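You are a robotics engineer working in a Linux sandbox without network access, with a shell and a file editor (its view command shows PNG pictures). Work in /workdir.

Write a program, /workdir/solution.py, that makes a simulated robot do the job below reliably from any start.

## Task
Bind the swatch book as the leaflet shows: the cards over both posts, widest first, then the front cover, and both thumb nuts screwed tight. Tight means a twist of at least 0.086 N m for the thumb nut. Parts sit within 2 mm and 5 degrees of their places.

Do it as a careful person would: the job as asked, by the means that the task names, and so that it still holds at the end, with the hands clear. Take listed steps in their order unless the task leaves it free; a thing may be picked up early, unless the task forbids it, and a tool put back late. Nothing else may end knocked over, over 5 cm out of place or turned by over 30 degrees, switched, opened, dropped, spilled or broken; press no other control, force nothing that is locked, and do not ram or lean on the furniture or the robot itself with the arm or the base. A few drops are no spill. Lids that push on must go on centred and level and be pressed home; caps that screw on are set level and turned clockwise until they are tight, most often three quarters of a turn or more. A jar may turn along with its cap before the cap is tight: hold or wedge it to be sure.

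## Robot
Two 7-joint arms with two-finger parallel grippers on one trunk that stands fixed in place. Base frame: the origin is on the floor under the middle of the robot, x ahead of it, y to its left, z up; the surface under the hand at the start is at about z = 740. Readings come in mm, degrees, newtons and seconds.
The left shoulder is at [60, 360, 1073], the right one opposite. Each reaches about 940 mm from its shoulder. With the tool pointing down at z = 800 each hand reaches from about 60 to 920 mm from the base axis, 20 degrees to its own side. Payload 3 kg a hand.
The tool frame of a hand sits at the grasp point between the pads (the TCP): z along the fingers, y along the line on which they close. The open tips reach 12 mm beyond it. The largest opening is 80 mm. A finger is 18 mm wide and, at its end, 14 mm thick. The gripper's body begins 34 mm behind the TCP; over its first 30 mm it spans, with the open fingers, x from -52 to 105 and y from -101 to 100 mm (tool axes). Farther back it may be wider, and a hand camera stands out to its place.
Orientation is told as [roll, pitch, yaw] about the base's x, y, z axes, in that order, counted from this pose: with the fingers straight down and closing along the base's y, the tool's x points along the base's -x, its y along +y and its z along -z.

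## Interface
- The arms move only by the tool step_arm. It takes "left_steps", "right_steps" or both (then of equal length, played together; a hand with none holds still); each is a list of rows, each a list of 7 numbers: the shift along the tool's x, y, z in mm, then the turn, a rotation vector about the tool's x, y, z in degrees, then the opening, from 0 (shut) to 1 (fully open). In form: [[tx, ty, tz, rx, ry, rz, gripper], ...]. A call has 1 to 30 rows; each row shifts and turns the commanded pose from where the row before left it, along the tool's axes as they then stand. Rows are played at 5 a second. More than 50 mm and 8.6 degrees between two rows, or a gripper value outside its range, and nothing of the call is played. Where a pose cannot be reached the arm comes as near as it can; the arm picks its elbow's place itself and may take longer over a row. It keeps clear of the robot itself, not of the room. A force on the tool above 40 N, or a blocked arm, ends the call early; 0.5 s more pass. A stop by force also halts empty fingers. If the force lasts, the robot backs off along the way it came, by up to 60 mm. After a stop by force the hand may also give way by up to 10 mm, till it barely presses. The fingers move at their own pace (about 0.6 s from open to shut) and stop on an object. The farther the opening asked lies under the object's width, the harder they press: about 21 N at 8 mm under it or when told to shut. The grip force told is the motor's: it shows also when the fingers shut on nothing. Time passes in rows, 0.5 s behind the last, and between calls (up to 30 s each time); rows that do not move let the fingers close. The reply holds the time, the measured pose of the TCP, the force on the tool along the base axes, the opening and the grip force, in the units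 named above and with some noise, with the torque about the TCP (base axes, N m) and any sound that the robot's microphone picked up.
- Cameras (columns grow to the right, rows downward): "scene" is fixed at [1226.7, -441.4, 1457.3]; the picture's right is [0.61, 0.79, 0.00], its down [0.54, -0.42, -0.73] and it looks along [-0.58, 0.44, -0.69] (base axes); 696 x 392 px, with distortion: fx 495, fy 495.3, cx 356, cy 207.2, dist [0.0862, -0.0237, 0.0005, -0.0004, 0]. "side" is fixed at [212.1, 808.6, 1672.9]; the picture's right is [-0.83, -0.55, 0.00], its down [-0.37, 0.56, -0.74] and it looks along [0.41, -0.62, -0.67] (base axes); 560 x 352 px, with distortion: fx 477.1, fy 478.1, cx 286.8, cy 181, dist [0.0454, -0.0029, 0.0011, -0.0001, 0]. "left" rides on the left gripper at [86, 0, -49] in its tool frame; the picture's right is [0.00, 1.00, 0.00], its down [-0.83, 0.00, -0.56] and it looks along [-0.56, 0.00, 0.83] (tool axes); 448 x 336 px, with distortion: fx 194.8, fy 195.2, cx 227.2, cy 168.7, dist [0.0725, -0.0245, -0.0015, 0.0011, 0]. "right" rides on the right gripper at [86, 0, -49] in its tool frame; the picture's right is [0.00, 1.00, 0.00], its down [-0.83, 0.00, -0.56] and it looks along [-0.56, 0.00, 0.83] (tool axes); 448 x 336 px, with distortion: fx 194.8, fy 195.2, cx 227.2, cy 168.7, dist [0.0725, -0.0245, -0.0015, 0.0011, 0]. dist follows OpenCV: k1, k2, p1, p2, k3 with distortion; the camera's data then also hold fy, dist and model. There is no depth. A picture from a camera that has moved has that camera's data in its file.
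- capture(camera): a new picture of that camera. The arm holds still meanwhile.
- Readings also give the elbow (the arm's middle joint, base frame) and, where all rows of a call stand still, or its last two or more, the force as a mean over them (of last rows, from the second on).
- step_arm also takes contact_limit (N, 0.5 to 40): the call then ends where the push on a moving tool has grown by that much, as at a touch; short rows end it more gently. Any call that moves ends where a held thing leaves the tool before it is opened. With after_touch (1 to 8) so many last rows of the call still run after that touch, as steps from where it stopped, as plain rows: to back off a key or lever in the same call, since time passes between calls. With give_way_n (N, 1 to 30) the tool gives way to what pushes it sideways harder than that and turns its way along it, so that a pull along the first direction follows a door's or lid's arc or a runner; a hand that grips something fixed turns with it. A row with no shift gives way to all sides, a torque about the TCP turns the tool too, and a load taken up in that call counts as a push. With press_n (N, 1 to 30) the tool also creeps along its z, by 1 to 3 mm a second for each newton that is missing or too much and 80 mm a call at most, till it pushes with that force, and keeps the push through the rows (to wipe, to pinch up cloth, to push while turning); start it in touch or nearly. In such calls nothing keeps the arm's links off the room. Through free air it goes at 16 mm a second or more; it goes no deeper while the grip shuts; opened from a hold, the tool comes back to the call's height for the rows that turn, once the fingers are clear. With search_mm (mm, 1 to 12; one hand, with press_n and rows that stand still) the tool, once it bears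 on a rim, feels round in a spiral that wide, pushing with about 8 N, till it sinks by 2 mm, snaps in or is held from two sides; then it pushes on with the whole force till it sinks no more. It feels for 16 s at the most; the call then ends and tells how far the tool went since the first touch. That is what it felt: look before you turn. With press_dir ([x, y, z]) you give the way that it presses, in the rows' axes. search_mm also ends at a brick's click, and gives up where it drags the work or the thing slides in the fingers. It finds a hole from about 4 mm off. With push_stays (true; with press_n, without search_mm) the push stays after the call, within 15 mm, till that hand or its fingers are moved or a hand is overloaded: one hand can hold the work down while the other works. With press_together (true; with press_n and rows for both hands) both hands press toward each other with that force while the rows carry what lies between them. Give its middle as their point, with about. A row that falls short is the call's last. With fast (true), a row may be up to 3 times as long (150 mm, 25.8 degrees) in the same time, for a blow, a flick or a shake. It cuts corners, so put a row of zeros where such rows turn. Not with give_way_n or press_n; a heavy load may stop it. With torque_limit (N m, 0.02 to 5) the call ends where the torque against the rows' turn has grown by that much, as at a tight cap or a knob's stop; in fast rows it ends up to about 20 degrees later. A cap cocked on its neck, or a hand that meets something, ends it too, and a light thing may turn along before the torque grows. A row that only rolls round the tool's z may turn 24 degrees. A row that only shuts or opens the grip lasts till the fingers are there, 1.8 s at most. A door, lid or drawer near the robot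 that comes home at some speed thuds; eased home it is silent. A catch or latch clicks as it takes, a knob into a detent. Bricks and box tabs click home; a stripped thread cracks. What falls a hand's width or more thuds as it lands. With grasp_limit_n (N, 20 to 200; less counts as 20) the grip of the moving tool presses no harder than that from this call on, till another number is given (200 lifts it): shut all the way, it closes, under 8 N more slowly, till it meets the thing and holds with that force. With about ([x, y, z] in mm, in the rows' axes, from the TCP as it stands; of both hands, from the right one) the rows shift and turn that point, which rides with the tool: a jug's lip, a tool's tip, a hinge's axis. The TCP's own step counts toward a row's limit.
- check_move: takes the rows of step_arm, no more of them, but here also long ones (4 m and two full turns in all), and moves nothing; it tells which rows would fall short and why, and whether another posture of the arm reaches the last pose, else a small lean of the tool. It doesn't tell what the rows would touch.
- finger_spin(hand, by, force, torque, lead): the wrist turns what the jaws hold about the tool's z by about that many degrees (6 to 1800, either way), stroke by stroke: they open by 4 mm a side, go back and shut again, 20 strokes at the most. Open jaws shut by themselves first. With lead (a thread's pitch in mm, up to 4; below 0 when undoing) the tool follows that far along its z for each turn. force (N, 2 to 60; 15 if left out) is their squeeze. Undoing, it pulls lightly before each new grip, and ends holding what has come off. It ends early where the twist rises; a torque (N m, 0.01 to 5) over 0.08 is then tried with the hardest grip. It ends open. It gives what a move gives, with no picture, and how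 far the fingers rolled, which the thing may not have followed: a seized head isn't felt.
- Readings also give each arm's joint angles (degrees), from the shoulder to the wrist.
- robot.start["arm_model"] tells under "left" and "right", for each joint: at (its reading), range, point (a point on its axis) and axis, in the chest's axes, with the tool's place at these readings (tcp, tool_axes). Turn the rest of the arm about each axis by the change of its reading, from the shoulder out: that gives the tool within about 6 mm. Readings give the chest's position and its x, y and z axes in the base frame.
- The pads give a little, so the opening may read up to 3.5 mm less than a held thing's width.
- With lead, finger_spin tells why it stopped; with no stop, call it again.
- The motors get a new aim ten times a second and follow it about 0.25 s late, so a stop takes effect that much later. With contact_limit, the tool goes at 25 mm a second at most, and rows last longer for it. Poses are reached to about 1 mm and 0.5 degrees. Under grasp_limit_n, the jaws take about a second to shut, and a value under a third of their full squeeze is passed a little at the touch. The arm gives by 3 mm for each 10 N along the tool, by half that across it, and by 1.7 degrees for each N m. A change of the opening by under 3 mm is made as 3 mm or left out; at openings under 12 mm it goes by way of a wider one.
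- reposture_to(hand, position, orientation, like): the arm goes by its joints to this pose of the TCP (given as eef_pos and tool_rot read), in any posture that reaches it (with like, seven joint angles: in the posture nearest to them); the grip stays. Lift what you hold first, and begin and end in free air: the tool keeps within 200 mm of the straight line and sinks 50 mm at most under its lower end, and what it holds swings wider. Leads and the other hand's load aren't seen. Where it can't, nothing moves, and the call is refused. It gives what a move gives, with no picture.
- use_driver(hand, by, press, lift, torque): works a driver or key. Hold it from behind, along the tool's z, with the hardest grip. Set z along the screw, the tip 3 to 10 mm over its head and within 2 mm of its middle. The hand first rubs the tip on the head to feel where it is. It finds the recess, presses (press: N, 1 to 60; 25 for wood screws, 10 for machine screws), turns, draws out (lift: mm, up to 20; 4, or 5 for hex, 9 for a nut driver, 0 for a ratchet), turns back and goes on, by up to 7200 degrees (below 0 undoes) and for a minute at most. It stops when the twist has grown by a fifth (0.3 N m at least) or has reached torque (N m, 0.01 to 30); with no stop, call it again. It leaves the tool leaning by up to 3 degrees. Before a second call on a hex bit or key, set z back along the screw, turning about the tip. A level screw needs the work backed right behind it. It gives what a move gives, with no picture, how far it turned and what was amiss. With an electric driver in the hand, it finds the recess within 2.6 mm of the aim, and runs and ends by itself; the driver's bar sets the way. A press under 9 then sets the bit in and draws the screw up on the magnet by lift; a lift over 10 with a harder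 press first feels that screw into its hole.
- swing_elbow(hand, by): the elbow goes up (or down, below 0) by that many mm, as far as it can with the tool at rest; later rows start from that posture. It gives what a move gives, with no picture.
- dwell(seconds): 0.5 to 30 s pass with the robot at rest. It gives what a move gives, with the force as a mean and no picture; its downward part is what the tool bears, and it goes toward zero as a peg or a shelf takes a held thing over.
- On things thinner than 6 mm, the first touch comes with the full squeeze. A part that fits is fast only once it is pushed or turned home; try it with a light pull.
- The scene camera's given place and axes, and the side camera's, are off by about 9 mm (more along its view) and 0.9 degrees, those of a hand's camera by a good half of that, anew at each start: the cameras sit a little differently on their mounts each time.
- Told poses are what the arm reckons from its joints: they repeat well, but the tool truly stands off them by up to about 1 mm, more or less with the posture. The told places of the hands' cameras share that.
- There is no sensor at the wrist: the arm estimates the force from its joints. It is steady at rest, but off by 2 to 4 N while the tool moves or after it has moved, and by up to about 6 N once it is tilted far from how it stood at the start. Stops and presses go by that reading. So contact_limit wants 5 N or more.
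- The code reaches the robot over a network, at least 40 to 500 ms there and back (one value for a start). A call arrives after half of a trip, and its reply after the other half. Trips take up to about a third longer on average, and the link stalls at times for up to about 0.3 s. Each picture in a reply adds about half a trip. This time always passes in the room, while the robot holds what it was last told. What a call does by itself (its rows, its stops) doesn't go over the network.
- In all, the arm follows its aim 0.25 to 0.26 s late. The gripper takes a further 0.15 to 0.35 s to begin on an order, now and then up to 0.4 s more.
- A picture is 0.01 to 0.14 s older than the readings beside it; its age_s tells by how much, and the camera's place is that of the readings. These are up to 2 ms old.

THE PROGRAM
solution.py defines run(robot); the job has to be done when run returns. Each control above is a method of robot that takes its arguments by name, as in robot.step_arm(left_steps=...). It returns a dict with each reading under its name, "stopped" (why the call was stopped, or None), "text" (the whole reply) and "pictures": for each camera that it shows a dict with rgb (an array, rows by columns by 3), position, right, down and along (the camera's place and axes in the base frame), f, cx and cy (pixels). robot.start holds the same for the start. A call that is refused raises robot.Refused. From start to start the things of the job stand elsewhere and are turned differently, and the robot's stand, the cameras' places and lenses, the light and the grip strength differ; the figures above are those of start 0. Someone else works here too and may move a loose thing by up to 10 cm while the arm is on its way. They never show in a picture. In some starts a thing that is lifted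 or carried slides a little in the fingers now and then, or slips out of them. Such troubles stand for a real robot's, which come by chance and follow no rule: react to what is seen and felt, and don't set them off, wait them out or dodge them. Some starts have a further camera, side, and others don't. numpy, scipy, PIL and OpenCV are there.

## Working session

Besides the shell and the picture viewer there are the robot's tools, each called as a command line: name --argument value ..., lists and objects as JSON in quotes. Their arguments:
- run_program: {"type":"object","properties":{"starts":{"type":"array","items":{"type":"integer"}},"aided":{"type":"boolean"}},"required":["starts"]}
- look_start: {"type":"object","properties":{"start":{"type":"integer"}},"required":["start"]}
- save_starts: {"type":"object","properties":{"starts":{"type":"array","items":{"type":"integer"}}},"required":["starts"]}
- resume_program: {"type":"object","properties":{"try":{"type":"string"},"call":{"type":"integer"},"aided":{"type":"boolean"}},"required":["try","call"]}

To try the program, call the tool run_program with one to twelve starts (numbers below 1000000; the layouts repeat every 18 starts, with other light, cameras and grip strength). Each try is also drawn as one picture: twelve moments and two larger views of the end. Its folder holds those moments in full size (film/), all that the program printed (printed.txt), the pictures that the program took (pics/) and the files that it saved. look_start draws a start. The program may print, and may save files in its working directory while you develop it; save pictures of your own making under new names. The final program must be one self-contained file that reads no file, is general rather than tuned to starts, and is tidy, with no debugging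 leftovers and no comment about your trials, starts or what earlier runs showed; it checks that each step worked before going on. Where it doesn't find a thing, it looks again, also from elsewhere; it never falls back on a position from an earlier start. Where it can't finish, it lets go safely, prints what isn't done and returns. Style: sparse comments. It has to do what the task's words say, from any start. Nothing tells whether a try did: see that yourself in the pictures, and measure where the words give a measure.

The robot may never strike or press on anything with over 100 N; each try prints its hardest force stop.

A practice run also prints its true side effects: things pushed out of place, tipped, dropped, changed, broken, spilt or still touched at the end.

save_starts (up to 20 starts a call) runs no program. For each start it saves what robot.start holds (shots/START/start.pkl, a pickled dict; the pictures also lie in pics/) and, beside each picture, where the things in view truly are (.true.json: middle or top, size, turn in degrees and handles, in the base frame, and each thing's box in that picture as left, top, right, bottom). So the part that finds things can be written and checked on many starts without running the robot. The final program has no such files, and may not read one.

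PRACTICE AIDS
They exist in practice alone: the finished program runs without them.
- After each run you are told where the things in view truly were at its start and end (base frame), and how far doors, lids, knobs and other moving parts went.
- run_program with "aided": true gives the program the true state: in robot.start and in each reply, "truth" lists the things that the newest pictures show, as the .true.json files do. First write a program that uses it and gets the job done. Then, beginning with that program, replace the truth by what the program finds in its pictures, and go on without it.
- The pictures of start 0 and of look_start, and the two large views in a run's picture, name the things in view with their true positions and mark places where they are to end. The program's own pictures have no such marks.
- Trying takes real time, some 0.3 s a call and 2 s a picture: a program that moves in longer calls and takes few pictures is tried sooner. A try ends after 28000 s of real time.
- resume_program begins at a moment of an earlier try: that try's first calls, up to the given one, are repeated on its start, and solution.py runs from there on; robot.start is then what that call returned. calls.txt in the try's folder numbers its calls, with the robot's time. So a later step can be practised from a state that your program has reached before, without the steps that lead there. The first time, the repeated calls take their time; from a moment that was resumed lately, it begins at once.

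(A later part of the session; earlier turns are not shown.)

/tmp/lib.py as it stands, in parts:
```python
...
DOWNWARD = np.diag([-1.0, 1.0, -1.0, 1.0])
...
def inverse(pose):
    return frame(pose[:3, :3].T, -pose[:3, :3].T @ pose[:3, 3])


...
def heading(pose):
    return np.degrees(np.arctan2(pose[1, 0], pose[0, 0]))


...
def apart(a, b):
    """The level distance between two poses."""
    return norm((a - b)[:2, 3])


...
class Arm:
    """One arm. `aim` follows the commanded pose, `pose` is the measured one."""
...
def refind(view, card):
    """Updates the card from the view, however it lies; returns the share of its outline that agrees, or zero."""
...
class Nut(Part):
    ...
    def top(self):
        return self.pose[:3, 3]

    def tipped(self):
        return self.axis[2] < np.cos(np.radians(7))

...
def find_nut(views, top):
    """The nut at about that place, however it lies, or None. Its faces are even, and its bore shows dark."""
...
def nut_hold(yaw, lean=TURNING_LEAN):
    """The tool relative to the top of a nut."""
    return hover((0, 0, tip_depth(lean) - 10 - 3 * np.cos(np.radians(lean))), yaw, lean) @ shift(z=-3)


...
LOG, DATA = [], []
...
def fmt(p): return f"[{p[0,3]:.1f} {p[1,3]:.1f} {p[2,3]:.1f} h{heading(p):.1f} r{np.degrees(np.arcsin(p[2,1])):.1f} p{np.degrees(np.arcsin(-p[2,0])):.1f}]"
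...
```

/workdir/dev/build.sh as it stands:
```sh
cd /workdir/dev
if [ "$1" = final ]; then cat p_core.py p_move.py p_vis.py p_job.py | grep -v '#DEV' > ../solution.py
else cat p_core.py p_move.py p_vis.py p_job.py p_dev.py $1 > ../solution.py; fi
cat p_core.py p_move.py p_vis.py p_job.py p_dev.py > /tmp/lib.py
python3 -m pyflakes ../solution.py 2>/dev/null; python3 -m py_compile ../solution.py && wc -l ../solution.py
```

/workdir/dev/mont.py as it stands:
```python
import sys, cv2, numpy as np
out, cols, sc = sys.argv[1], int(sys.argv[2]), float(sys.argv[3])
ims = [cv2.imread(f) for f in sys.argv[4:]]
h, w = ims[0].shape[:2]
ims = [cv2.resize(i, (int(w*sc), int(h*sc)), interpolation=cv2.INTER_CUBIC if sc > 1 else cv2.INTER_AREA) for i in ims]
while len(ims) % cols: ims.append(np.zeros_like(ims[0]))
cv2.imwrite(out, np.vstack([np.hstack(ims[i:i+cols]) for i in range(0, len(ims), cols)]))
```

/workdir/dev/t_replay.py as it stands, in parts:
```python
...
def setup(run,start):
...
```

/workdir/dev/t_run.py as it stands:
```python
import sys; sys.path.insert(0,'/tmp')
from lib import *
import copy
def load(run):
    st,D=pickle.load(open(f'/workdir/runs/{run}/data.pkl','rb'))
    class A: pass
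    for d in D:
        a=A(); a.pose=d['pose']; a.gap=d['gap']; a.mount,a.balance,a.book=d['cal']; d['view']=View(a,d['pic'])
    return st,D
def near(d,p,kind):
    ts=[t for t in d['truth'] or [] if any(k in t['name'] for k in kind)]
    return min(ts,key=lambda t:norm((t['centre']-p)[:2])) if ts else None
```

View /workdir/runs/041_start203/film.png

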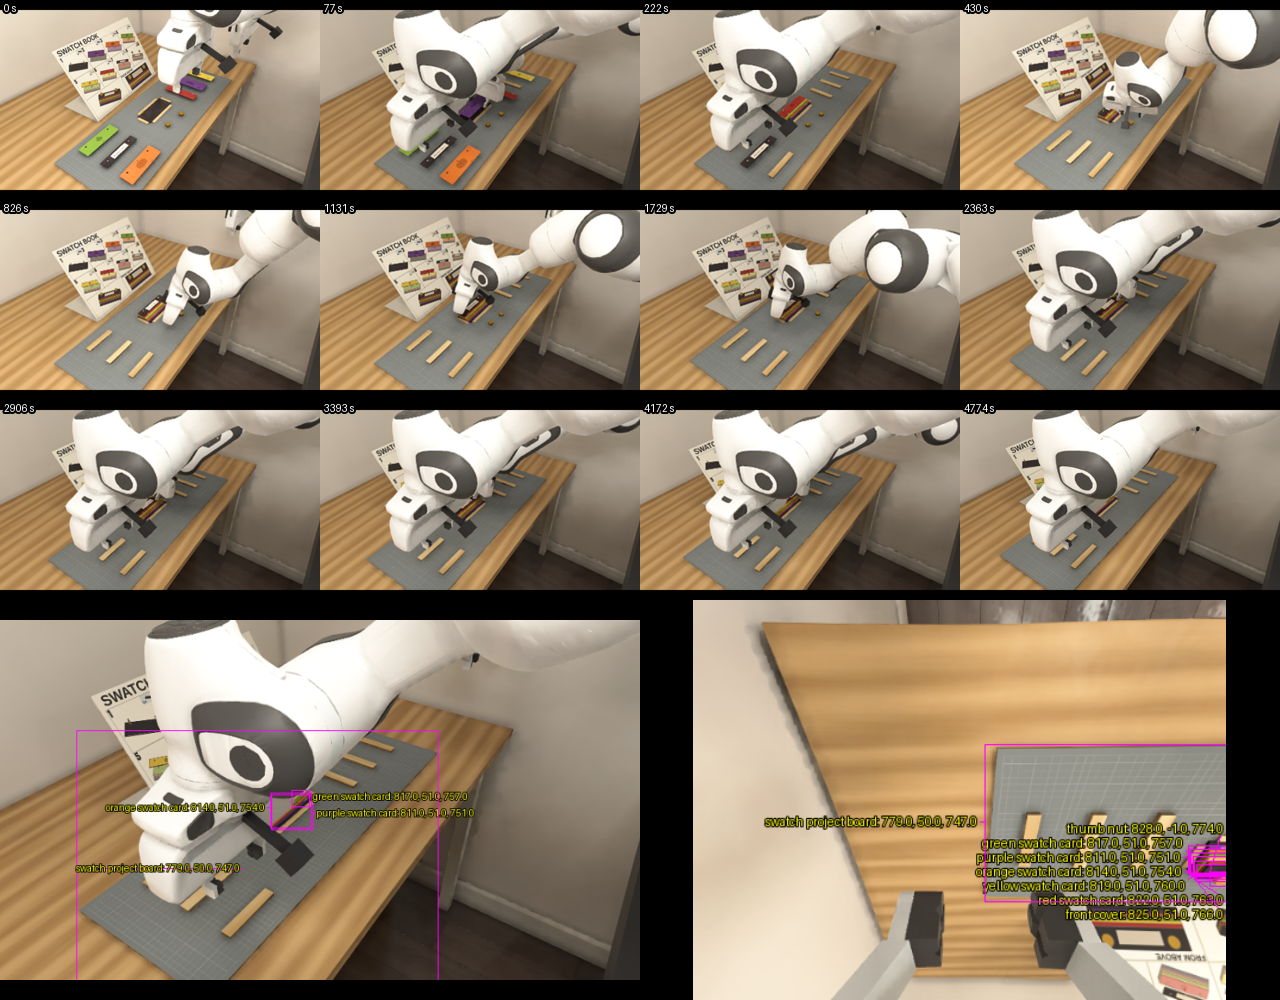

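```bash
cd /workdir && R=runs/041_start203; grep capture $R/calls.txt | awk '{printf "%s:%d ",$1,$2}' | cut -c1-2300; echo; grep -vE 'capture|step_arm$' $R/calls.txt | awk '{printf "%s:%s ",$1,substr($4,1,4)}' | cut -c1-1200; echo; python3 dev/mont.py /tmp/m.png 6 0.62 $(ls $R/pics/*.png | sort -t/ -k4 -n | grep -v /000_ | sed -n 41,76p)
```

```text
3:5 6:10 8:14 10:18 12:22 14:24 17:33 19:36 21:41 23:43 26:52 32:62 35:71 40:77 43:80 46:90 53:101 56:110 59:114 62:117 64:120 72:134 75:141 79:146 82:149 85:157 91:168 94:177 98:182 101:185 103:190 109:200 112:208 115:212 118:216 121:227 123:236 132:258 139:278 142:287 145:296 147:299 149:302 159:329 161:334 163:337 169:349 172:356 177:362 180:366 182:373 184:377 186:381 188:385 190:389 202:417 204:420 206:425 208:429 210:433 225:470 227:474 229:478 231:482 233:486 244:512 246:516 248:520 250:525 252:528 262:548 264:552 266:556 268:560 270:564 283:598 285:602 287:607 289:611 291:615 301:635 303:638 305:643 307:647 309:651 318:669 320:673 322:677 324:681 326:685 339:717 341:721 343:726 345:730 347:734 358:760 360:764 362:769 364:773 367:778 380:810 382:813 384:818 386:822 388:826 400:853 402:857 404:862 406:866 408:870 421:904 423:908 425:912 427:916 429:920 442:949 444:953 446:957 448:961 450:965 463:994 465:998 467:1002 469:1007 471:1010 486:1047 488:1051 490:1055 492:1059 494:1063 506:1091 508:1094 510:1099 512:1103 514:1107 524:1126 526:1130 528:1135 530:1139 532:1142 547:1179 549:1183 551:1187 553:1192 555:1196 568:1224 570:1228 572:1233 574:1237 576:1240 584:1257 586:1261 588:1266 590:1270 592:1274 601:1295 604:1298 606:1305 610:1312 612:1316 672:1470 674:1474 734:1620 736:1624 738:1628 740:1633 743:1643 745:1646 792:1770 794:1774 798:1783 800:1787 802:1791 804:1795 806:1799 813:1814 818:1820 822:1827 824:1831 884:1988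 886:1992 947:2151 949:2154 1009:2312 1012:2317 1073:2477 1075:2481 1135:2637 1137:2641 1199:2802 1201:2806 1203:2811 1205:2816 1207:2822 1209:2826 1272:2988 1274:2992 1336:3157 1338:3161 1399:3321 1402:3327 1404:3331 1406:3336 1408:3343 1410:3347 1469:3501 1472:3506 1534:3671 1536:3675 1538:3679 1540:3685 1542:3691 1544:3695 1606:3857 1608:3861 1670:4024 1672:4028 1735:4195 1737:4199 1739:4204 1741:4209 1743:4216 1745:4220 1806:4385 1808:4389 1870:4557 1872:4561 1874:4565 1876:4571 1878:4577 1880:4581 1889:4597 1891:4601 1900:4616 1902:4620 1911:4636 1913:4640 1922:4655 1924:4659 1933:4674 1935:4678 1944:4693 1946:4697 1955:4712 1957:4716 1967:4733 1969:4737 1979:4755 1981:4758 

212:repo 272:repo 328:repo 369:repo 410:repo 473:repo 534:repo 594:repo 730:fing 783:fing 
```

View /tmp/m.png

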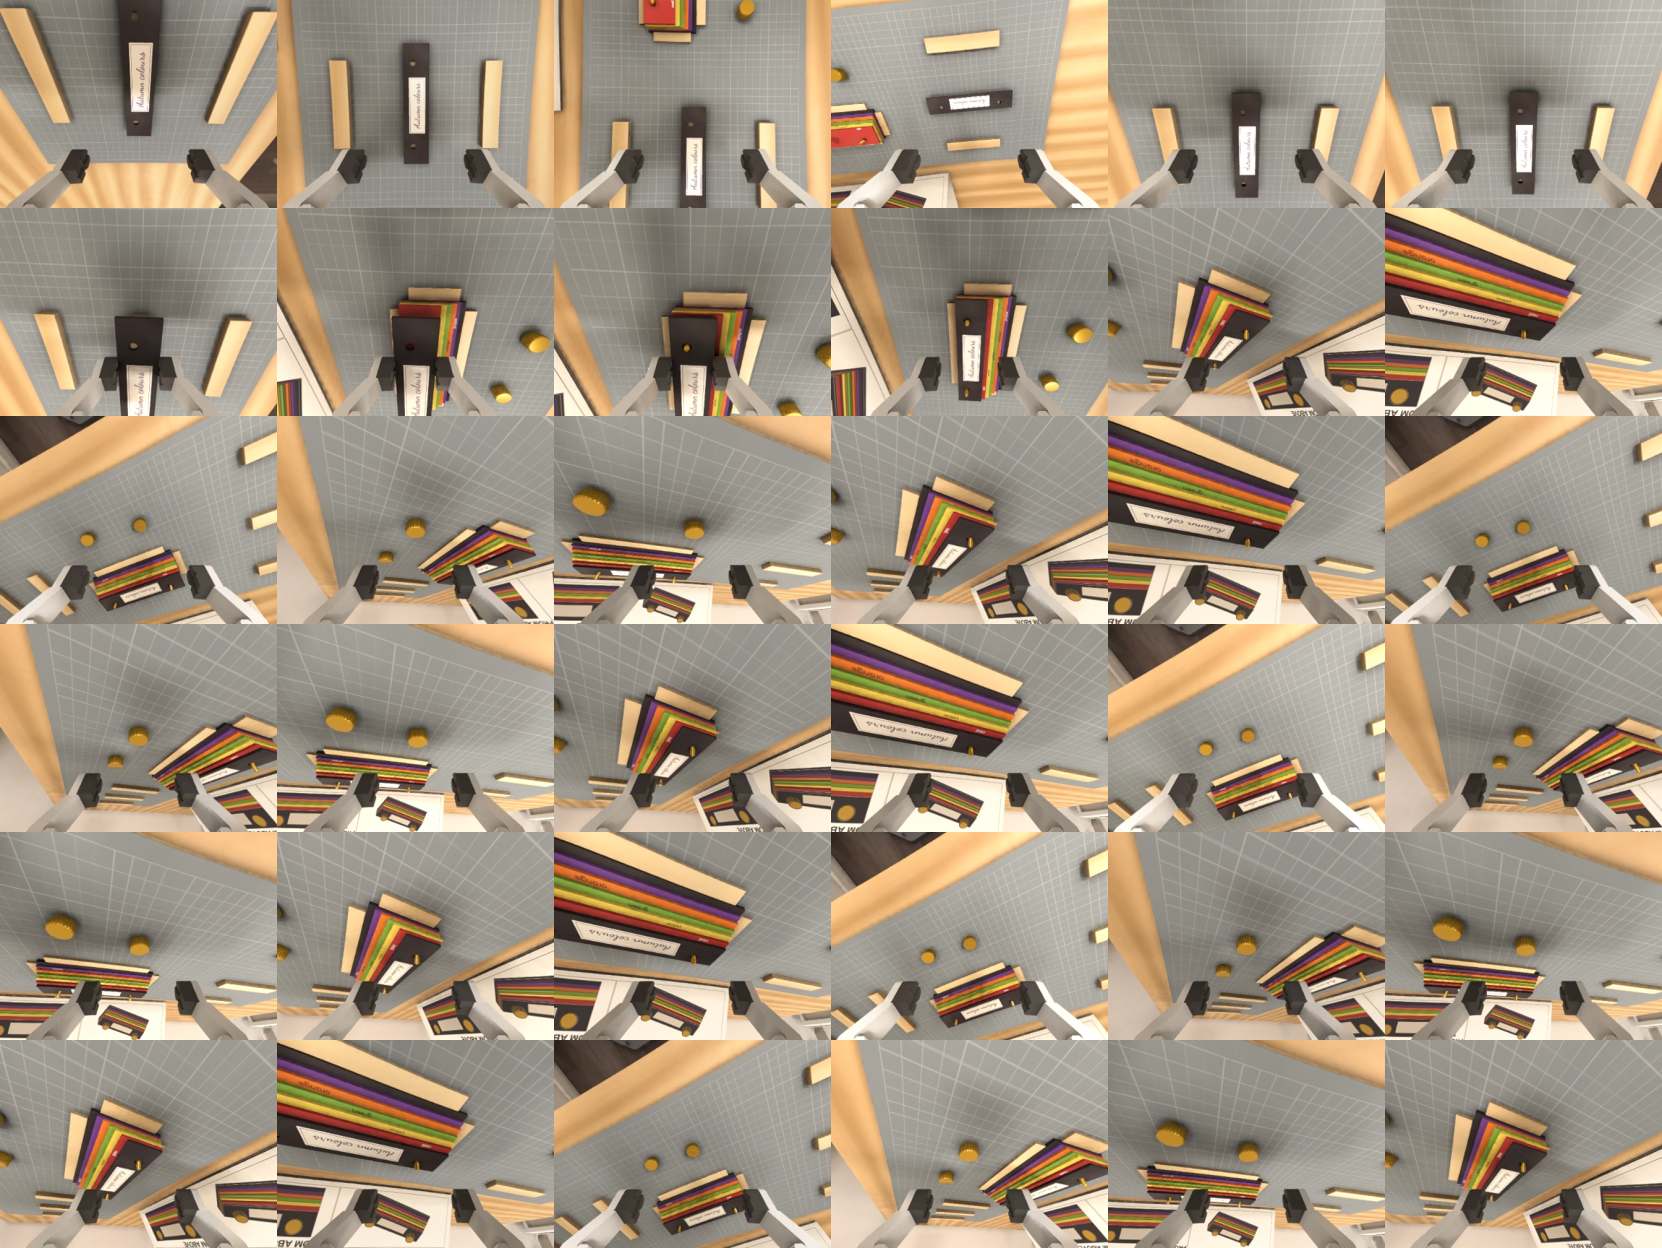

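```bash
cd /workdir && cat > dev/t_203.py <<'E'
import sys; sys.path.insert(0,'/workdir/dev')
from t_replay import *
b,view=setup('041_start203',140)
print('\n'.join(l[:700] for l in LOG)); LOG.clear()
for a in b.arms: print(a.side,a.balance)
c=min(b.cards,key=lambda c:abs(c.width-32)-25*c.trust)
for i in (123,132,139,142,147,149):
    s=refind(view(i),c); c.measured=True; print(i,round(s,2),fmt(c.pose),c.width, fmt(view(i).tool@DOWNWARD))
n=min(b.nuts,key=lambda n:n.top[1]); top=n.top
for i,j in ((188,190),(208,210),(231,233),(250,252),(268,270),(289,291),(307,309),(324,326)):
    LOG.clear(); vs=[view(i),view(j)]
    for v in vs: v.gap=60
    g=np.r_[(vs[0].tool@inverse(nut_hold(heading(vs[0].tool@DOWNWARD))))[:2,3],758]
    n=find_nut(vs,g); print(i,vs[0].arm.side,g,LOG, n and n.tipped())
E
python3 dev/t_203.py
```

```text
calibrated right 4 1.0 [740.2 44.6 750.0 h90.0 r0.0 p-0.0] [-7.33  0.13 11.02]
calibrated left 4 1.0 [740.6 45.1 750.0 h90.4 r0.0 p-0.0] [ 0.9  -2.75  0.05]
stock [('[615.6 294.5 756.8 h-89.5 r0.1 p-0.0]', 53, 1.0), ('[806.8 296.0 756.7 h-89.6 r0.0 p-0.1]', 46, 1.0), ('[713.4 -115.3 756.8 h0.0 r0.1 p0.0]', 35, 1.0), ('[710.8 -295.4 757.6 h-0.0 r0.0 p-0.3]', 43, 1.0), ('[711.1 -205.2 756.5 h0.0 r-0.1 p0.2]', 58, 1.0), ('[709.2 291.7 759.7 h-89.3 r0.0 p1.1]', 31, 0.85), ('[646.2 93.6 757.9 h0.0 r0.0 p-0.0]', 20, 1.3), ('[635.3 11.8 757.9 h0.0 r0.0 p-0.0]', 20, 0.95)]
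left [0.96 0.98 1.06]
right [0.97 0.98 1.06]
123 0.0 [713.4 -115.3 756.8 h0.0 r0.1 p0.0] 35.07029521530468 [751.0 24.9 779.4 h-89.3 r1.0 p24.1]Traceback (most recent call last):
  File "/workdir/dev/t_203.py", line 8, in <module>
    s=refind(view(i),c); c.measured=True; print(i,round(s,2),fmt(c.pose),c.width, fmt(view(i).tool@DOWNWARD))
             ~~~~^^^
  File "/workdir/dev/t_replay.py", line 9, in view
    if isinstance(f,int): f=[g for g in files if int(os.path.basename(g).split("_")[0])==f][0]
                            ~~~~~~~~~~~~~~~~~~~~~~~~~~~~~~~~~~~~~~~~~~~~~~~~~~~~~~~~~~~~~~~^^^
IndexError: list index out of range
```

```bash
cd /workdir && ls runs/041_start203/pics/*.png | xargs -n1 basename | sort -n | sed -n 42,100p | tr '\n' ' ' | sed 's/.png//g; s/_right/r/g; s/_left/l/g'
```

```text
162l 171l 174l 178l 180l 182l 194l 196l 198l 205l 208l 213l 217l 219l 221l 223l 226l 228l 241l 243l 245l 248l 250l 266l 268l 271l 273l 275l 287l 289l 291l 293l 295l 306l 308l 310l 312l 315l 329l 331l 333l 335l 337l 348l 350l 352l 354l 356l 366l 368l 370l 372l 374l 388l 390l 392l 394l 396l 408l 
```

```bash
cd /workdir && cat > dev/t_203.py <<'E'
import sys; sys.path.insert(0,'/workdir/dev')
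from t_replay import *
b,view=setup('041_start203',140); LOG.clear()
ids=sorted(int(os.path.basename(f).split('_')[0]) for f in glob.glob('/workdir/runs/041_start203/pics/*.png'))
if __name__=='__main__':
  c=min(b.cards,key=lambda c:c.width)
  for i in [i for i in ids if 135<i<200]:
    v=view(i)
    if apart(v.tool,c.pose)<100:
        s=refind(v,c); c.measured=True; print(i,round(s,2),fmt(c.pose),c.width, fmt(v.tool@DOWNWARD))
  for i,j in ((226,228),(248,250),(273,275),(293,295),(312,315),(335,337),(354,356),(372,374),(394,396)):
    LOG.clear(); vs=[view(i),view(j)]
    for v in vs: v.gap=60
    g=np.r_[(vs[0].tool@inverse(nut_hold(heading(vs[0].tool@DOWNWARD))))[:2,3],758]
    n=find_nut(vs,g); print(i,vs[0].arm.side,g,LOG, n and n.tipped())
E
python3 dev/t_203.py
```

```text
149 0.88 [711.1 294.6 756.0 h-89.8 r0.6 p-0.3] 32 [710.2 267.3 811.8 h-89.3 r-0.4 p25.3]
152 0.94 [710.9 295.4 756.2 h-89.6 r-0.6 p0.1] 32 [710.7 335.3 811.8 h91.3 r4.2 p16.1]
162 0.89 [711.1 294.9 756.3 h-89.6 r-0.3 p-0.4] 32 [711.1 255.9 808.2 h-89.7 r-4.6 p0.2]
171 0.9 [711.0 294.9 763.7 h-90.5 r-2.5 p6.2] 32 [710.1 265.4 811.5 h90.4 r0.6 p35.5]
174 0.92 [710.9 294.8 756.1 h-89.6 r-0.3 p-0.4] 32 [710.8 254.0 816.7 h-90.1 r-2.3 p-3.6]
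178 0.81 [711.2 295.1 757.2 h-89.6 r-0.2 p-0.5] 32 [711.4 337.5 819.4 h90.4 r-0.1 p2.4]
180 0.97 [710.9 295.3 756.4 h-89.6 r-0.3 p-0.1] 32 [711.7 335.6 821.4 h90.0 r0.0 p29.7]
182 0.96 [710.2 295.4 757.5 h-89.6 r-0.2 p0.4] 32 [711.6 265.7 822.8 h90.4 r-0.2 p35.1]
194 0.97 [711.3 297.1 756.2 h-89.9 r-0.2 p-0.7] 32 [710.1 297.3 890.2 h-5.7 r-0.0 p11.8]
196 0.77 [710.5 296.6 757.4 h-89.5 r-0.4 p-0.2] 32 [710.7 267.1 812.9 h90.1 r0.2 p17.1]
198 0.81 [710.8 296.4 760.0 h-89.2 r2.2 p-2.2] 32 [710.7 266.7 816.0 h90.5 r-0.0 p16.4]
226 left [645.68  92.15 758.  ] ['nut [645.06  94.58 757.73] [0. 0. 1.] 0.89', 'bore 0.99'] False
248 left [642.75  74.69 758.  ] ['nut [641.25  78.3  757.97] [0. 0. 1.] 0.85', 'bore 0.99'] False
273 left [642.44  76.4  758.  ] ['nut [641.52  78.6  757.75] [0. 0. 1.] 0.89', 'bore 0.99'] False
293 left [642.26  74.75 758.  ] ['nut [640.9   78.38 757.89] [0. 0. 1.] 0.91', 'bore 0.99'] False
312 left [642.54  76.18 758.  ] ['nut [641.06  78.6  757.78] [0. 0. 1.] 0.86', 'bore 0.99'] False
335 left [642.57  76.3  758.  ] ['nut [641.15  79.08 757.91] [0. 0. 1.] 0.81', 'bore 0.99'] False
354 left [641.5   76.96 758.  ] ['nut [640.74  79.04 757.59] [0. 0. 1.] 0.92', 'bore 0.99'] False
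372 left [641.31  75.53 758.  ] ['nut [640.73  79.32 757.71] [0. 0. 1.] 0.89', 'bore 0.99'] False
394 left [640.4   75.49 758.  ] ['nut [640.69  77.96 757.78] [0. 0. 1.] 0.92', 'bore 1.0'] False
```

```bash
cd /workdir && cat > dev/p_abort.py <<'E'
class _Stop(Exception): pass
_look = Arm.look
def look(self):
    if self.reply['t'] > 560: raise _Stop
    return _look(self)
Arm.look = look
_run = run
def run(robot):
    try: _run(robot)
    except _Stop: pass
E
sh dev/build.sh p_abort.py
```

```text
1472 ../solution.py
```

run_program --starts '[203]' --aided true

```text
start 203: the program ran to its end; ended at 569 s after 265 calls; force stops 0; side effects: none; picture: runs/042_start203/film.png
truly, at the start (base frame, mm): purple swatch card middle [710.0, -205.0, 755.0], turned 0.0 degrees; orange swatch card middle [615.0, 295.0, 755.0], turned -90.0 degrees; green swatch card middle [805.0, 295.0, 755.0], turned -90.0 degrees; yellow swatch card middle [710.0, -295.0, 755.0], turned 0.0 degrees; red swatch card middle [710.0, -115.0, 755.0], turned 0.0 degrees; front cover middle [710.0, 295.0, 755.0], turned -90.0 degrees; thumb nut middle [644.0, 94.0, 752.0], turned 60.0 degrees; thumb nut middle [633.0, 11.0, 752.0], turned -152.0 degrees; swatch project board middle [710.0, 45.0, 747.0], turned -90.0 degrees; back cover middle [740.0, 45.0, 761.0], turned -90.0 degrees
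truly, at the end (base frame, mm): purple swatch card middle [743.0, 44.0, 751.0], turned -90.0 degrees; orange swatch card middle [745.0, 44.0, 754.0], turned -90.0 degrees; green swatch card middle [747.0, 44.0, 757.0], turned -90.0 degrees; yellow swatch card middle [750.0, 44.0, 760.0], turned -90.0 degrees; red swatch card middle [752.0, 44.0, 763.0], turned -90.0 degrees; front cover middle [755.0, 44.0, 766.0], turned -90.0 degrees; thumb nut middle [760.0, 96.0, 774.0], turned 30.0 degrees; thumb nut middle [633.0, 11.0, 752.0], turned -152.0 degrees; back cover middle [740.0, 45.0, 761.0], turned -90.0 degrees; swatch project board middle [710.0, 45.0, 747.0], turned -90.0 degrees; swatch book leaflet middle [994.0, 21.0, 873.0], turned -87.0 degrees
```

```bash
cd /workdir && cp dev/sol_final4.py solution.py; L=runs/042_start203/log.txt; n=$(grep -n 'bind_card (32' $L | head -1 | cut -d: -f1); sed -n "$n,\$p" $L | cut -c1-200 | head -120
```

```text
== bind_card (32,)
plan 0.0 left (14, 180, 24, 20, 0) [8. 8.] 0.0
   . l 240.8 [709.1, 312.2, 817.7] [-0.3, 22.9, 90.1] e [0.1 0.7 1.2] F [0.5, 0.4, 0.1] g 79.9 0.0 E [322, 352, 1268]
# 35 look
refind 1.16 ('[709.8 294.9 756.8 h-90.0 r-0.5 p-0.2]', 32.0, 1.0)
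plan 0.0 left (14, 180, 24, 20, 0) [8. 8.] 0.0
threaded? [[-45.9, 250.1, -13.6], [-46.0, 250.1, -13.3]]
   . l 243.7 [710.1, 315.2, 808.9] [0.6, 24.1, 90.1] e [0.3 0.3 0.6] F [1.4, 1.0, -1.7] g 45.1 0.1 E [328, 356, 1260]
   . l 245.8 [710.3, 315.8, 782.5] [0.6, 24.1, 90.1] e [0.5 0.9 1.2] F [0.0, 1.2, 0.4] g 45.1 0.1 E [337, 357, 1245]
   . l 246.9 [710.4, 314.7, 782.3] [0.6, 24.1, 90.1] e [ 0.6 -0.2  1. ] F [-0.8, 1.5, 0.2] g 45.1 0.0 E [337, 357, 1245]
   . l 248.2 [710.4, 314.7, 782.3] [0.6, 24.1, 90.1] e [ 0.6 -0.2  1. ] F [-0.9, 1.6, 0.2] g 45.1 0.1 E [337, 357, 1245]
   . l 250.4 [709.6, 314.8, 764.2] [0.6, 24.1, 90.1] e [-0.2 -0.1  0.9] F [1.9, -0.2, -0.6] g 45.1 0.0 E [344, 357, 1235]
   . l 252.6 [709.6, 314.9, 764.2] [0.6, 24.1, 90.1] e [-0.2 -0.   0.9] F [1.9, 0.0, -0.6] g 31.2 21.1 E [344, 357, 1235]
   . l 254.4 [709.4, 314.7, 800.7] [0.6, 24.1, 90.1] e [-0.4 -0.2  0.9] F [0.8, 0.6, -3.2] g 31.2 20.7 E [330, 356, 1256]
# 36 look
held 0.98 [709.4 294.4 793.0 h-89.8 r-1.6 p0.3] slid [0.3 0.2 -0.2 h0.2 r-1.2 p0.5]
   . l 256.7 [728.9, 209.6, 801.2] [-0.4, 24.0, 89.8] e [-0.5  1.7  0.9] F [0.2, -0.5, -1.8] g 31.2 21.1 E [337, 317, 1240]
   . l 264.4 [754.9, 65.9, 801.1] [-1.1, 24.1, 89.5] e [-0.6  0.8  0.1] F [0.4, 2.2, -1.7] g 31.2 20.6 E [347, 259, 1192]
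# 37 look
held 0.85 [755.1 45.6 793.4 h-89.7 r-0.3 p0.4] slid [0.1 -0.0 0.0 h-0.0 r-0.2 p0.1]
   . l 266.6 [755.1, 65.5, 790.4] [-1.4, 24.5, 89.3] e [-0.4  0.3  0.4] F [-0.2, 2.6, -0.5] g 31.2 20.9 E [349, 259, 1186]
   . l 268.6 [755.5, 65.4, 781.1] [-1.4, 24.5, 89.3] e [0.  0.2 0.4] F [-0.9, 1.8, -1.6] g 31.2 20.8 E [351, 258, 1180]
# 38 look
held 0.89 [755.7 45.2 773.8 h-89.7 r0.4 p-0.1] slid [-0.2 -0.1 0.2 h0.0 r0.5 p-0.1]
threaded? [[-0.2, 0.4, -3.7], [0.2, 0.4, -3.5]]
   . l 270.3 [755.5, 65.4, 781.0] [-1.4, 24.5, 89.3] e [0.  0.2 0.3] F [-0.9, 1.6, -1.7] g 46.3 0.0 E [351, 258, 1180]
   . l 271.9 [755.5, 65.9, 815.9] [-1.4, 24.5, 89.3] e [0.  0.7 0.2] F [-0.1, 1.0, -1.6] g 46.3 0.0 E [343, 261, 1201]
# 39 look
refind 1.19 ('[755.6 45.2 767.2 h-89.8 r-0.3 p0.2]', 32.0, 0.99)
threaded? [[-0.1, 0.4, -2.8], [0.0, 0.4, -3.2]]
== fasten_nut (0,)
   . l 279.1 [759.2, 98.0, 810.2] [0.1, -16.0, -62.6] e [-0.   0.4  0.1] F [1.6, 0.5, 0.3] g 60.2 0.1 E [355, 320, 1206]
# 40 look
   . l 283.0 [758.7, 96.7, 810.4] [0.0, -16.3, 21.3] e [-0.1  0.2  0.3] F [-0.6, 1.0, -1.4] g 60.2 0.0 E [313, 205, 1210]
# 41 look
nut [753.53  92.82 774.21] [ 0.67 -0.74 -0.03] 0.12
post [759.62  96.84 775.99] [758.98  97.09 775.53] 0.58
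plan nut 32.7 left [0.0 0.0 2.2 h-20.6 r0.0 p-0.0] 0.0 [0. 0. 1.]
   . l 287.5 [645.0, 93.7, 856.4] [-0.1, 12.1, -24.3] e [0.1 0.  0.4] F [0.2, 0.9, -1.1] g 79.9 0.0 E [296, 253, 1272]
# 42 look
   . l 291.8 [643.2, 94.8, 806.4] [0.0, -16.0, -66.5] e [0.  0.2 0.3] F [0.1, 0.9, -2.8] g 60.0 0.0 E [311, 315, 1277]
# 43 look
   . l 295.7 [642.3, 93.3, 806.7] [0.2, -15.9, 17.4] e [-0.4 -0.3  0.6] F [-0.9, 2.2, -1.7] g 60.0 0.1 E [243, 173, 1269]
# 44 look
nut [643.54  93.74 757.6 ] [0. 0. 1.] 0.95
bore 0.99
plan nut 17.7 left [0.0 0.0 2.2 h-20.6 r0.0 p-0.0] 0.0 [0. 0. 1.]
   . l 299.6 [643.5, 93.6, 805.4] [0.0, -0.2, -20.6] e [-0.  -0.1  0.6] F [0.1, 0.0, -0.4] g 31.9 0.0 E [283, 227, 1271]
   . l 301.7 [642.9, 93.5, 778.0] [0.1, -0.2, -20.6] e [-0.6 -0.2  0.2] F [1.4, -0.1, -1.6] g 31.9 0.1 E [293, 222, 1256]
   . l 302.9 [643.9, 93.9, 778.1] [0.1, -0.2, -20.6] e [0.4 0.2 0.3] F [1.3, 0.9, -1.7] g 31.9 0.0 E [293, 222, 1255]
   . l 305.1 [643.3, 94.1, 760.2] [0.1, -0.2, -20.6] e [-0.2  0.4  0.4] F [1.6, -1.0, -1.5] g 31.9 0.1 E [300, 220, 1245]
   . l 307.3 [643.3, 94.0, 760.2] [0.1, -0.2, -20.6] e [-0.2  0.3  0.4] F [1.6, -1.1, -1.4] g 19.2 21.1 E [300, 220, 1245]
   . l 309.1 [643.8, 93.8, 805.3] [0.3, 0.1, -20.6] e [0.3 0.1 0.1] F [-0.5, -0.5, -3.5] g 19.2 21.5 E [284, 227, 1270]
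   . l 311.1 [758.4, 97.2, 805.7] [0.3, 0.1, -20.6] e [-0.3 -0.   0.1] F [-0.5, -0.6, -0.6] g 19.2 20.7 E [339, 232, 1185]
# 45 look
held nut [758.7   97.11 803.  ] 1.0
   . l 312.6 [759.3, 97.3, 796.6] [0.3, 0.1, -20.6] e [ 0.6  0.1 -0.1] F [-0.4, 0.6, -0.9] g 19.2 20.8 E [341, 232, 1179]
   . l 313.8 [758.3, 96.8, 796.6] [0.3, 0.1, -20.6] e [-0.4 -0.4 -0.1] F [-0.4, 1.0, -0.7] g 19.2 20.7 E [341, 232, 1180]
   . l 315.0 [759.1, 97.3, 796.7] [0.3, 0.1, -20.6] e [0.4 0.1 0. ] F [-1.0, 1.0, -1.3] g 19.2 20.9 E [341, 232, 1179]
   . l 317.4 [759.1, 97.3, 786.0] [0.2, 0.1, -20.6] e [ 0.4  0.1 -0.2] F [1.1, 0.6, -0.9] g 19.0 20.7 E [343, 232, 1173]
# 46 look
held nut [759.37  97.21 783.31] 0.62
   . l 319.3 [759.1, 97.3, 786.0] [0.2, 0.1, -20.6] e [ 0.4  0.1 -0.2] F [1.5, 1.2, 0.0] g 34.1 0.0 E [343, 232, 1173]
   . l 320.9 [758.9, 97.8, 811.2] [0.2, 0.0, -20.6] e [0.2 0.6 0. ] F [-1.8, 1.0, -2.3] g 34.1 0.0 E [338, 234, 1188]
   . l 324.5 [759.5, 97.7, 810.1] [0.0, -15.7, -62.4] e [0.3 0.1 0. ] F [0.3, 0.3, -0.5] g 60.0 0.0 E [344, 282, 1213]
# 47 look
   . l 328.5 [759.2, 96.6, 810.8] [0.0, -16.0, 21.5] e [0.4 0.1 0.7] F [-0.5, 2.5, -0.7] g 60.0 0.0 E [298, 174, 1197]
# 48 look
nut [759.06  97.01 783.25] [0. 0. 1.] 0.77
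bore 0.98
   . l 331.1 [758.7, 96.2, 812.8] [-0.1, -16.0, 24.6] e [-0.  -0.3  0.5] F [-2.4, 0.4, -1.8] g 31.7 0.2 E [296, 171, 1196]
   . l 333.1 [758.6, 96.5, 787.7] [-0.1, -16.0, 24.6] e [-0.1  0.   0.4] F [-0.3, 0.6, -0.6] g 31.7 0.1 E [302, 170, 1182]
   . l 335.3 [758.6, 96.6, 787.9] [-0.1, -16.0, 24.6] e [-0.1  0.1  0.6] F [-0.2, 0.8, -0.7] g 19.2 20.8 E [302, 170, 1182]
   . l 338.4 [759.2, 97.4, 787.5] [0.3, -16.0, -65.8] e [ 0.1 -0.2  1.3] F [0.4, -1.7, 1.7] g 19.2 21.0 E [353, 290, 1198]
   . l 341.1 [759.0, 96.6, 787.8] [0.0, -16.0, 24.7] e [0.3 0.1 0.6] F [-1.1, 0.1, -1.5] g 32.2 0.1 E [303, 171, 1181]
   . l 343.1 [758.9, 96.4, 787.7] [0.1, -16.1, 24.4] e [ 0.2 -0.1  0.5] F [-0.8, 0.9, -1.6] g 19.2 21.2 E [303, 171, 1181]
   . l 346.2 [759.3, 97.2, 787.4] [0.2, -16.2, -66.0] e [ 0.2 -0.4  1.4] F [1.9, -0.9, 2.2] g 19.2 21.0 E [353, 287, 1198]
   . l 349.1 [758.5, 96.1, 787.1] [0.0, -16.2, 24.5] e [-0.2 -0.4  0.1] F [0.9, 1.3, -1.8] g 32.2 0.0 E [304, 172, 1182]
   . l 351.1 [758.5, 96.3, 787.1] [0.0, -16.2, 24.4] e [-0.2 -0.2  0.1] F [0.6, 1.2, -1.5] g 19.2 21.3 E [303, 172, 1182]
   . l 354.1 [759.3, 97.7, 787.0] [0.1, -16.1, -65.8] e [0.2 0.1 1.2] F [-0.6, -0.6, 2.1] g 19.2 21.3 E [353, 289, 1197]
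   . l 356.7 [758.3, 97.0, 787.8] [-0.3, -16.0, 24.8] e [-0.4  0.5  1. ] F [-0.7, -0.3, -0.3] g 32.2 0.0 E [304, 173, 1184]
   . l 358.9 [758.4, 96.5, 787.3] [0.3, -16.0, 24.4] e [-0.3  0.   0.5] F [-1.0, 1.7, -1.5] g 19.2 21.6 E [304, 173, 1183]
   . l 361.9 [759.2, 97.5, 787.1] [0.1, -16.1, -65.8] e [ 0.1 -0.1  1.5] F [0.5, 0.2, 1.7] g 19.2 20.9 E [354, 290, 1197]
   . l 364.7 [758.8, 96.4, 787.1] [-0.3, -16.0, 24.7] e [ 0.1 -0.1  0.5] F [0.3, 1.2, -2.0] g 32.2 0.0 E [304, 172, 1182]
   . l 366.9 [758.6, 96.4, 786.9] [-0.3, -16.0, 24.5] e [-0.1 -0.1  0.3] F [0.3, 1.3, -1.2] g 19.2 21.1 E [304, 172, 1182]
   . l 369.9 [758.9, 97.4, 786.6] [-0.2, -16.3, -66.0] e [-0.2 -0.2  1.1] F [1.0, 0.8, 0.6] g 19.2 21.3 E [354, 290, 1197]
   . l 372.7 [758.2, 96.7, 786.9] [-0.2, -15.7, 24.7] e [-0.5  0.2  0.4] F [-1.2, 0.6, -1.7] g 32.2 0.1 E [305, 174, 1183]
   . l 374.9 [758.2, 96.2, 786.7] [-0.1, -15.7, 24.5] e [-0.5 -0.3  0.2] F [-0.4, 1.1, -2.1] g 19.2 21.3 E [305, 174, 1183]
   . l 377.8 [759.3, 97.1, 786.6] [-0.1, -15.9, -65.7] e [ 0.2 -0.5  1.3] F [0.0, 0.6, 1.4] g 19.2 20.6 E [354, 289, 1197]
   . l 380.8 [758.1, 96.2, 786.3] [-0.2, -15.9, 24.5] e [-0.6 -0.3  0. ] F [0.0, -0.5, -2.5] g 32.2 0.0 E [303, 171, 1181]
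   . l 382.8 [758.3, 96.6, 786.3] [-0.2, -15.9, 24.4] e [-0.4  0.1  0. ] F [-0.4, 0.4, -2.7] g 19.2 21.0 E [303, 171, 1182]
   . l 385.8 [758.9, 97.4, 786.1] [-0.1, -16.2, -65.8] e [-0.2 -0.2  1. ] F [0.3, -0.1, 0.6] g 19.2 20.7 E [354, 291, 1197]
   . l 388.6 [758.8, 96.9, 786.4] [-0.4, -16.0, 24.7] e [0.1 0.4 0.3] F [-0.5, 0.3, -1.8] g 32.2 0.0 E [304, 173, 1182]
   . l 390.6 [758.4, 96.4, 786.8] [-0.3, -16.0, 24.5] e [-0.3 -0.1  0.7] F [0.5, 0.8, -2.0] g 19.2 21.3 E [304, 173, 1183]
   . l 393.6 [759.0, 96.9, 786.7] [-0.1, -16.3, -65.7] e [-0.1 -0.7  1.8] F [1.3, 0.2, -0.8] g 19.2 21.2 E [354, 289, 1197]
   . l 396.4 [758.4, 96.6, 786.4] [-0.2, -15.5, 24.5] e [-0.3  0.1  0.5] F [-1.3, 0.0, -2.0] g 32.2 0.1 E [306, 175, 1183]
   . l 398.7 [758.4, 96.3, 786.1] [-0.1, -15.5, 24.2] e [-0.3 -0.2  0.2] F [-0.6, 1.9, -1.6] g 19.2 20.8 E [306, 175, 1183]
   . l 401.7 [759.0, 97.6, 785.9] [-0.3, -16.1, -65.9] e [-0.1  0.   1.1] F [0.7, 1.6, 4.1] g 19.2 21.4 E [355, 291, 1196]
   . l 404.3 [758.1, 97.0, 785.9] [-0.6, -15.5, 24.9] e [-0.6  0.5  0.1] F [-0.7, 0.1, -1.6] g 32.2 0.0 E [305, 173, 1182]
   . l 406.3 [758.5, 96.3, 785.9] [-0.3, -15.5, 24.5] e [-0.2 -0.2  0.1] F [0.7, 0.7, 0.0] g 19.2 20.6 E [305, 173, 1182]
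   . l 409.3 [758.9, 97.4, 785.6] [-0.2, -16.2, -65.9] e [-0.2 -0.2  1. ] F [3.3, -2.2, -1.3] g 19.2 20.8 E [354, 289, 1197]
   . l 412.3 [758.2, 96.8, 786.3] [-0.5, -15.8, 24.6] e [-0.5  0.3  0.7] F [-0.1, 0.4, -2.2] g 32.2 0.0 E [305, 174, 1183]
   . l 414.3 [758.5, 96.4, 786.5] [-0.3, -15.9, 24.4] e [-0.2 -0.1  0.9] F [-1.1, 0.9, -3.3] g 19.2 20.7 E [305, 174, 1183]
   . l 417.3 [759.2, 97.4, 786.5] [-0.1, -16.5, -66.0] e [ 0.1 -0.2  2.1] F [2.3, -0.5, 1.0] g 19.2 20.4 E [354, 291, 1197]
   . l 420.0 [758.3, 96.8, 785.7] [-0.3, -15.7, 24.3] e [-0.4  0.3  0.3] F [-0.7, -0.2, -0.7] g 32.2 0.1 E [304, 172, 1182]
   . l 422.0 [758.3, 96.4, 785.8] [-0.3, -15.7, 24.2] e [-0.4 -0.1  0.4] F [0.0, 0.5, -1.1] g 19.2 20.5 E [304, 172, 1182]
   . l 425.0 [759.2, 97.3, 785.7] [-0.4, -16.4, -65.8] e [ 0.1 -0.3  1.5] F [-0.4, -1.0, 0.3] g 19.2 20.5 E [355, 292, 1196]
   . l 427.8 [758.4, 97.0, 785.9] [-0.4, -15.4, 24.8] e [-0.3  0.5  0.7] F [-0.1, -0.4, -1.4] g 32.2 0.1 E [305, 174, 1182]
   . l 429.8 [758.5, 96.3, 786.1] [-0.2, -15.8, 24.1] e [-0.2 -0.2  0.9] F [-1.5, 0.5, -0.9] g 19.2 20.5 E [305, 173, 1182]
   . l 432.8 [759.0, 97.1, 785.6] [-0.3, -16.3, -65.8] e [-0.1 -0.5  1.5] F [1.7, 0.5, 1.6] g 19.2 20.3 E [354, 290, 1196]
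   . l 435.6 [757.9, 95.6, 785.4] [-0.3, -15.5, 24.5] e [-0.8 -0.9  0.3] F [-0.3, 1.2, -2.5] g 32.2 0.1 E [306, 175, 1183]
   . l 437.6 [758.5, 96.3, 785.6] [-0.2, -15.5, 24.5] e [-0.2 -0.2  0.5] F [-0.7, 1.4, -2.3] g 19.2 20.9 E [306, 175, 1183]
   . l 440.6 [758.7, 98.1, 785.2] [-0.3, -16.2, -65.7] e [-0.4  0.5  1.3] F [2.5, 2.8, 0.7] g 19.2 21.3 E [355, 292, 1196]
   . l 444.1 [758.6, 96.0, 785.9] [-0.2, -15.5, 24.2] e [-0.1 -0.5  1. ] F [0.1, 0.5, -3.2] g 32.2 0.0 E [307, 177, 1183]
   . l 446.3 [758.6, 96.3, 785.7] [-0.1, -15.5, 24.1] e [-0.1 -0.2  0.8] F [0.0, 0.7, -3.1] g 19.2 20.7 E [307, 177, 1183]
   . l 449.3 [759.0, 97.0, 785.3] [-0.3, -16.5, -65.8] e [-0.1 -0.6  1.6] F [0.9, 0.2, 0.7] g 19.0 20.8 E [355, 293, 1196]
   . l 452.4 [758.3, 95.8, 785.4] [-0.5, -15.4, 24.5] e [-0.4 -0.7  0.7] F [1.9, 1.2, -2.3] g 31.9 0.1 E [307, 178, 1184]
   . l 454.4 [758.3, 96.1, 785.4] [-0.5, -15.4, 24.4] e [-0.4 -0.4  0.7] F [1.8, 1.1, -2.0] g 19.0 21.1 E [307, 178, 1184]
   . l 457.4 [759.1, 97.2, 784.9] [-0.4, -16.2, -66.1] e [-0.  -0.4  1.4] F [0.6, 1.5, 1.7] g 19.0 20.5 E [356, 295, 1195]
   . l 460.4 [758.3, 96.2, 785.2] [-0.4, -15.5, 24.4] e [-0.4 -0.3  0.7] F [0.3, 1.4, -1.5] g 31.9 0.1 E [306, 175, 1183]
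```

```bash
cd /workdir && cat > /tmp/a.py <<'E'
import sys; sys.path.insert(0,'/workdir/dev')
from t_203 import *
print(' | '.join(f"{i}{view(i).arm.side[0]} {view(i).tool[:3,3].round().astype(int).tolist()}" for i in ids if 25<i<280))
E
python3 /tmp/a.py; R=runs/041_start203; python3 dev/mont.py /tmp/m.png 6 0.62 $(ls $R/pics/*.png | sort -t/ -k4 -n | grep -v /000_ | sed -n '1,2p;13,40p')
```

```text
27l [744, 63, 824] | 30l [744, 62, 801] | 34r [732, -205, 811] | 42r [731, -205, 795] | 46r [744, 24, 800] | 52r [743, 23, 779] | 55r [743, 23, 813] | 59l [615, 316, 806] | 68l [615, 316, 794] | 73l [746, 66, 796] | 76l [746, 66, 774] | 80l [746, 67, 809] | 82l [807, 315, 807] | 92l [806, 315, 794] | 96l [750, 65, 796] | 100l [749, 65, 775] | 104l [749, 64, 809] | 107r [732, -297, 812] | 114r [730, -295, 795] | 118r [751, 25, 802] | 123r [751, 25, 779] | 126r [751, 25, 814] | 128r [704, -120, 808] | 135r [716, -115, 795] | 139r [754, 38, 801] | 142r [754, 38, 779] | 145r [754, 39, 814] | 149l [710, 267, 812] | 152l [711, 335, 812] | 162l [711, 256, 808] | 171l [710, 265, 811] | 174l [711, 254, 817] | 178l [711, 337, 819] | 180l [712, 336, 821] | 182l [712, 266, 823] | 194l [710, 297, 890] | 196l [711, 267, 813] | 198l [711, 267, 816] | 205l [710, 267, 798] | 208l [756, 13, 800] | 213l [757, 13, 779] | 217l [756, 14, 815] | 219l [761, 96, 805] | 221l [761, 97, 805] | 223l [648, 91, 851] | 226l [645, 93, 802] | 228l [645, 93, 802] | 241l [761, 95, 805] | 243l [761, 96, 806] | 245l [642, 79, 850] | 248l [642, 75, 802] | 250l [642, 77, 801] | 266l [761, 96, 805] | 268l [761, 96, 805] | 271l [641, 77, 850] | 273l [642, 77, 801] | 275l [642, 78, 801]
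```

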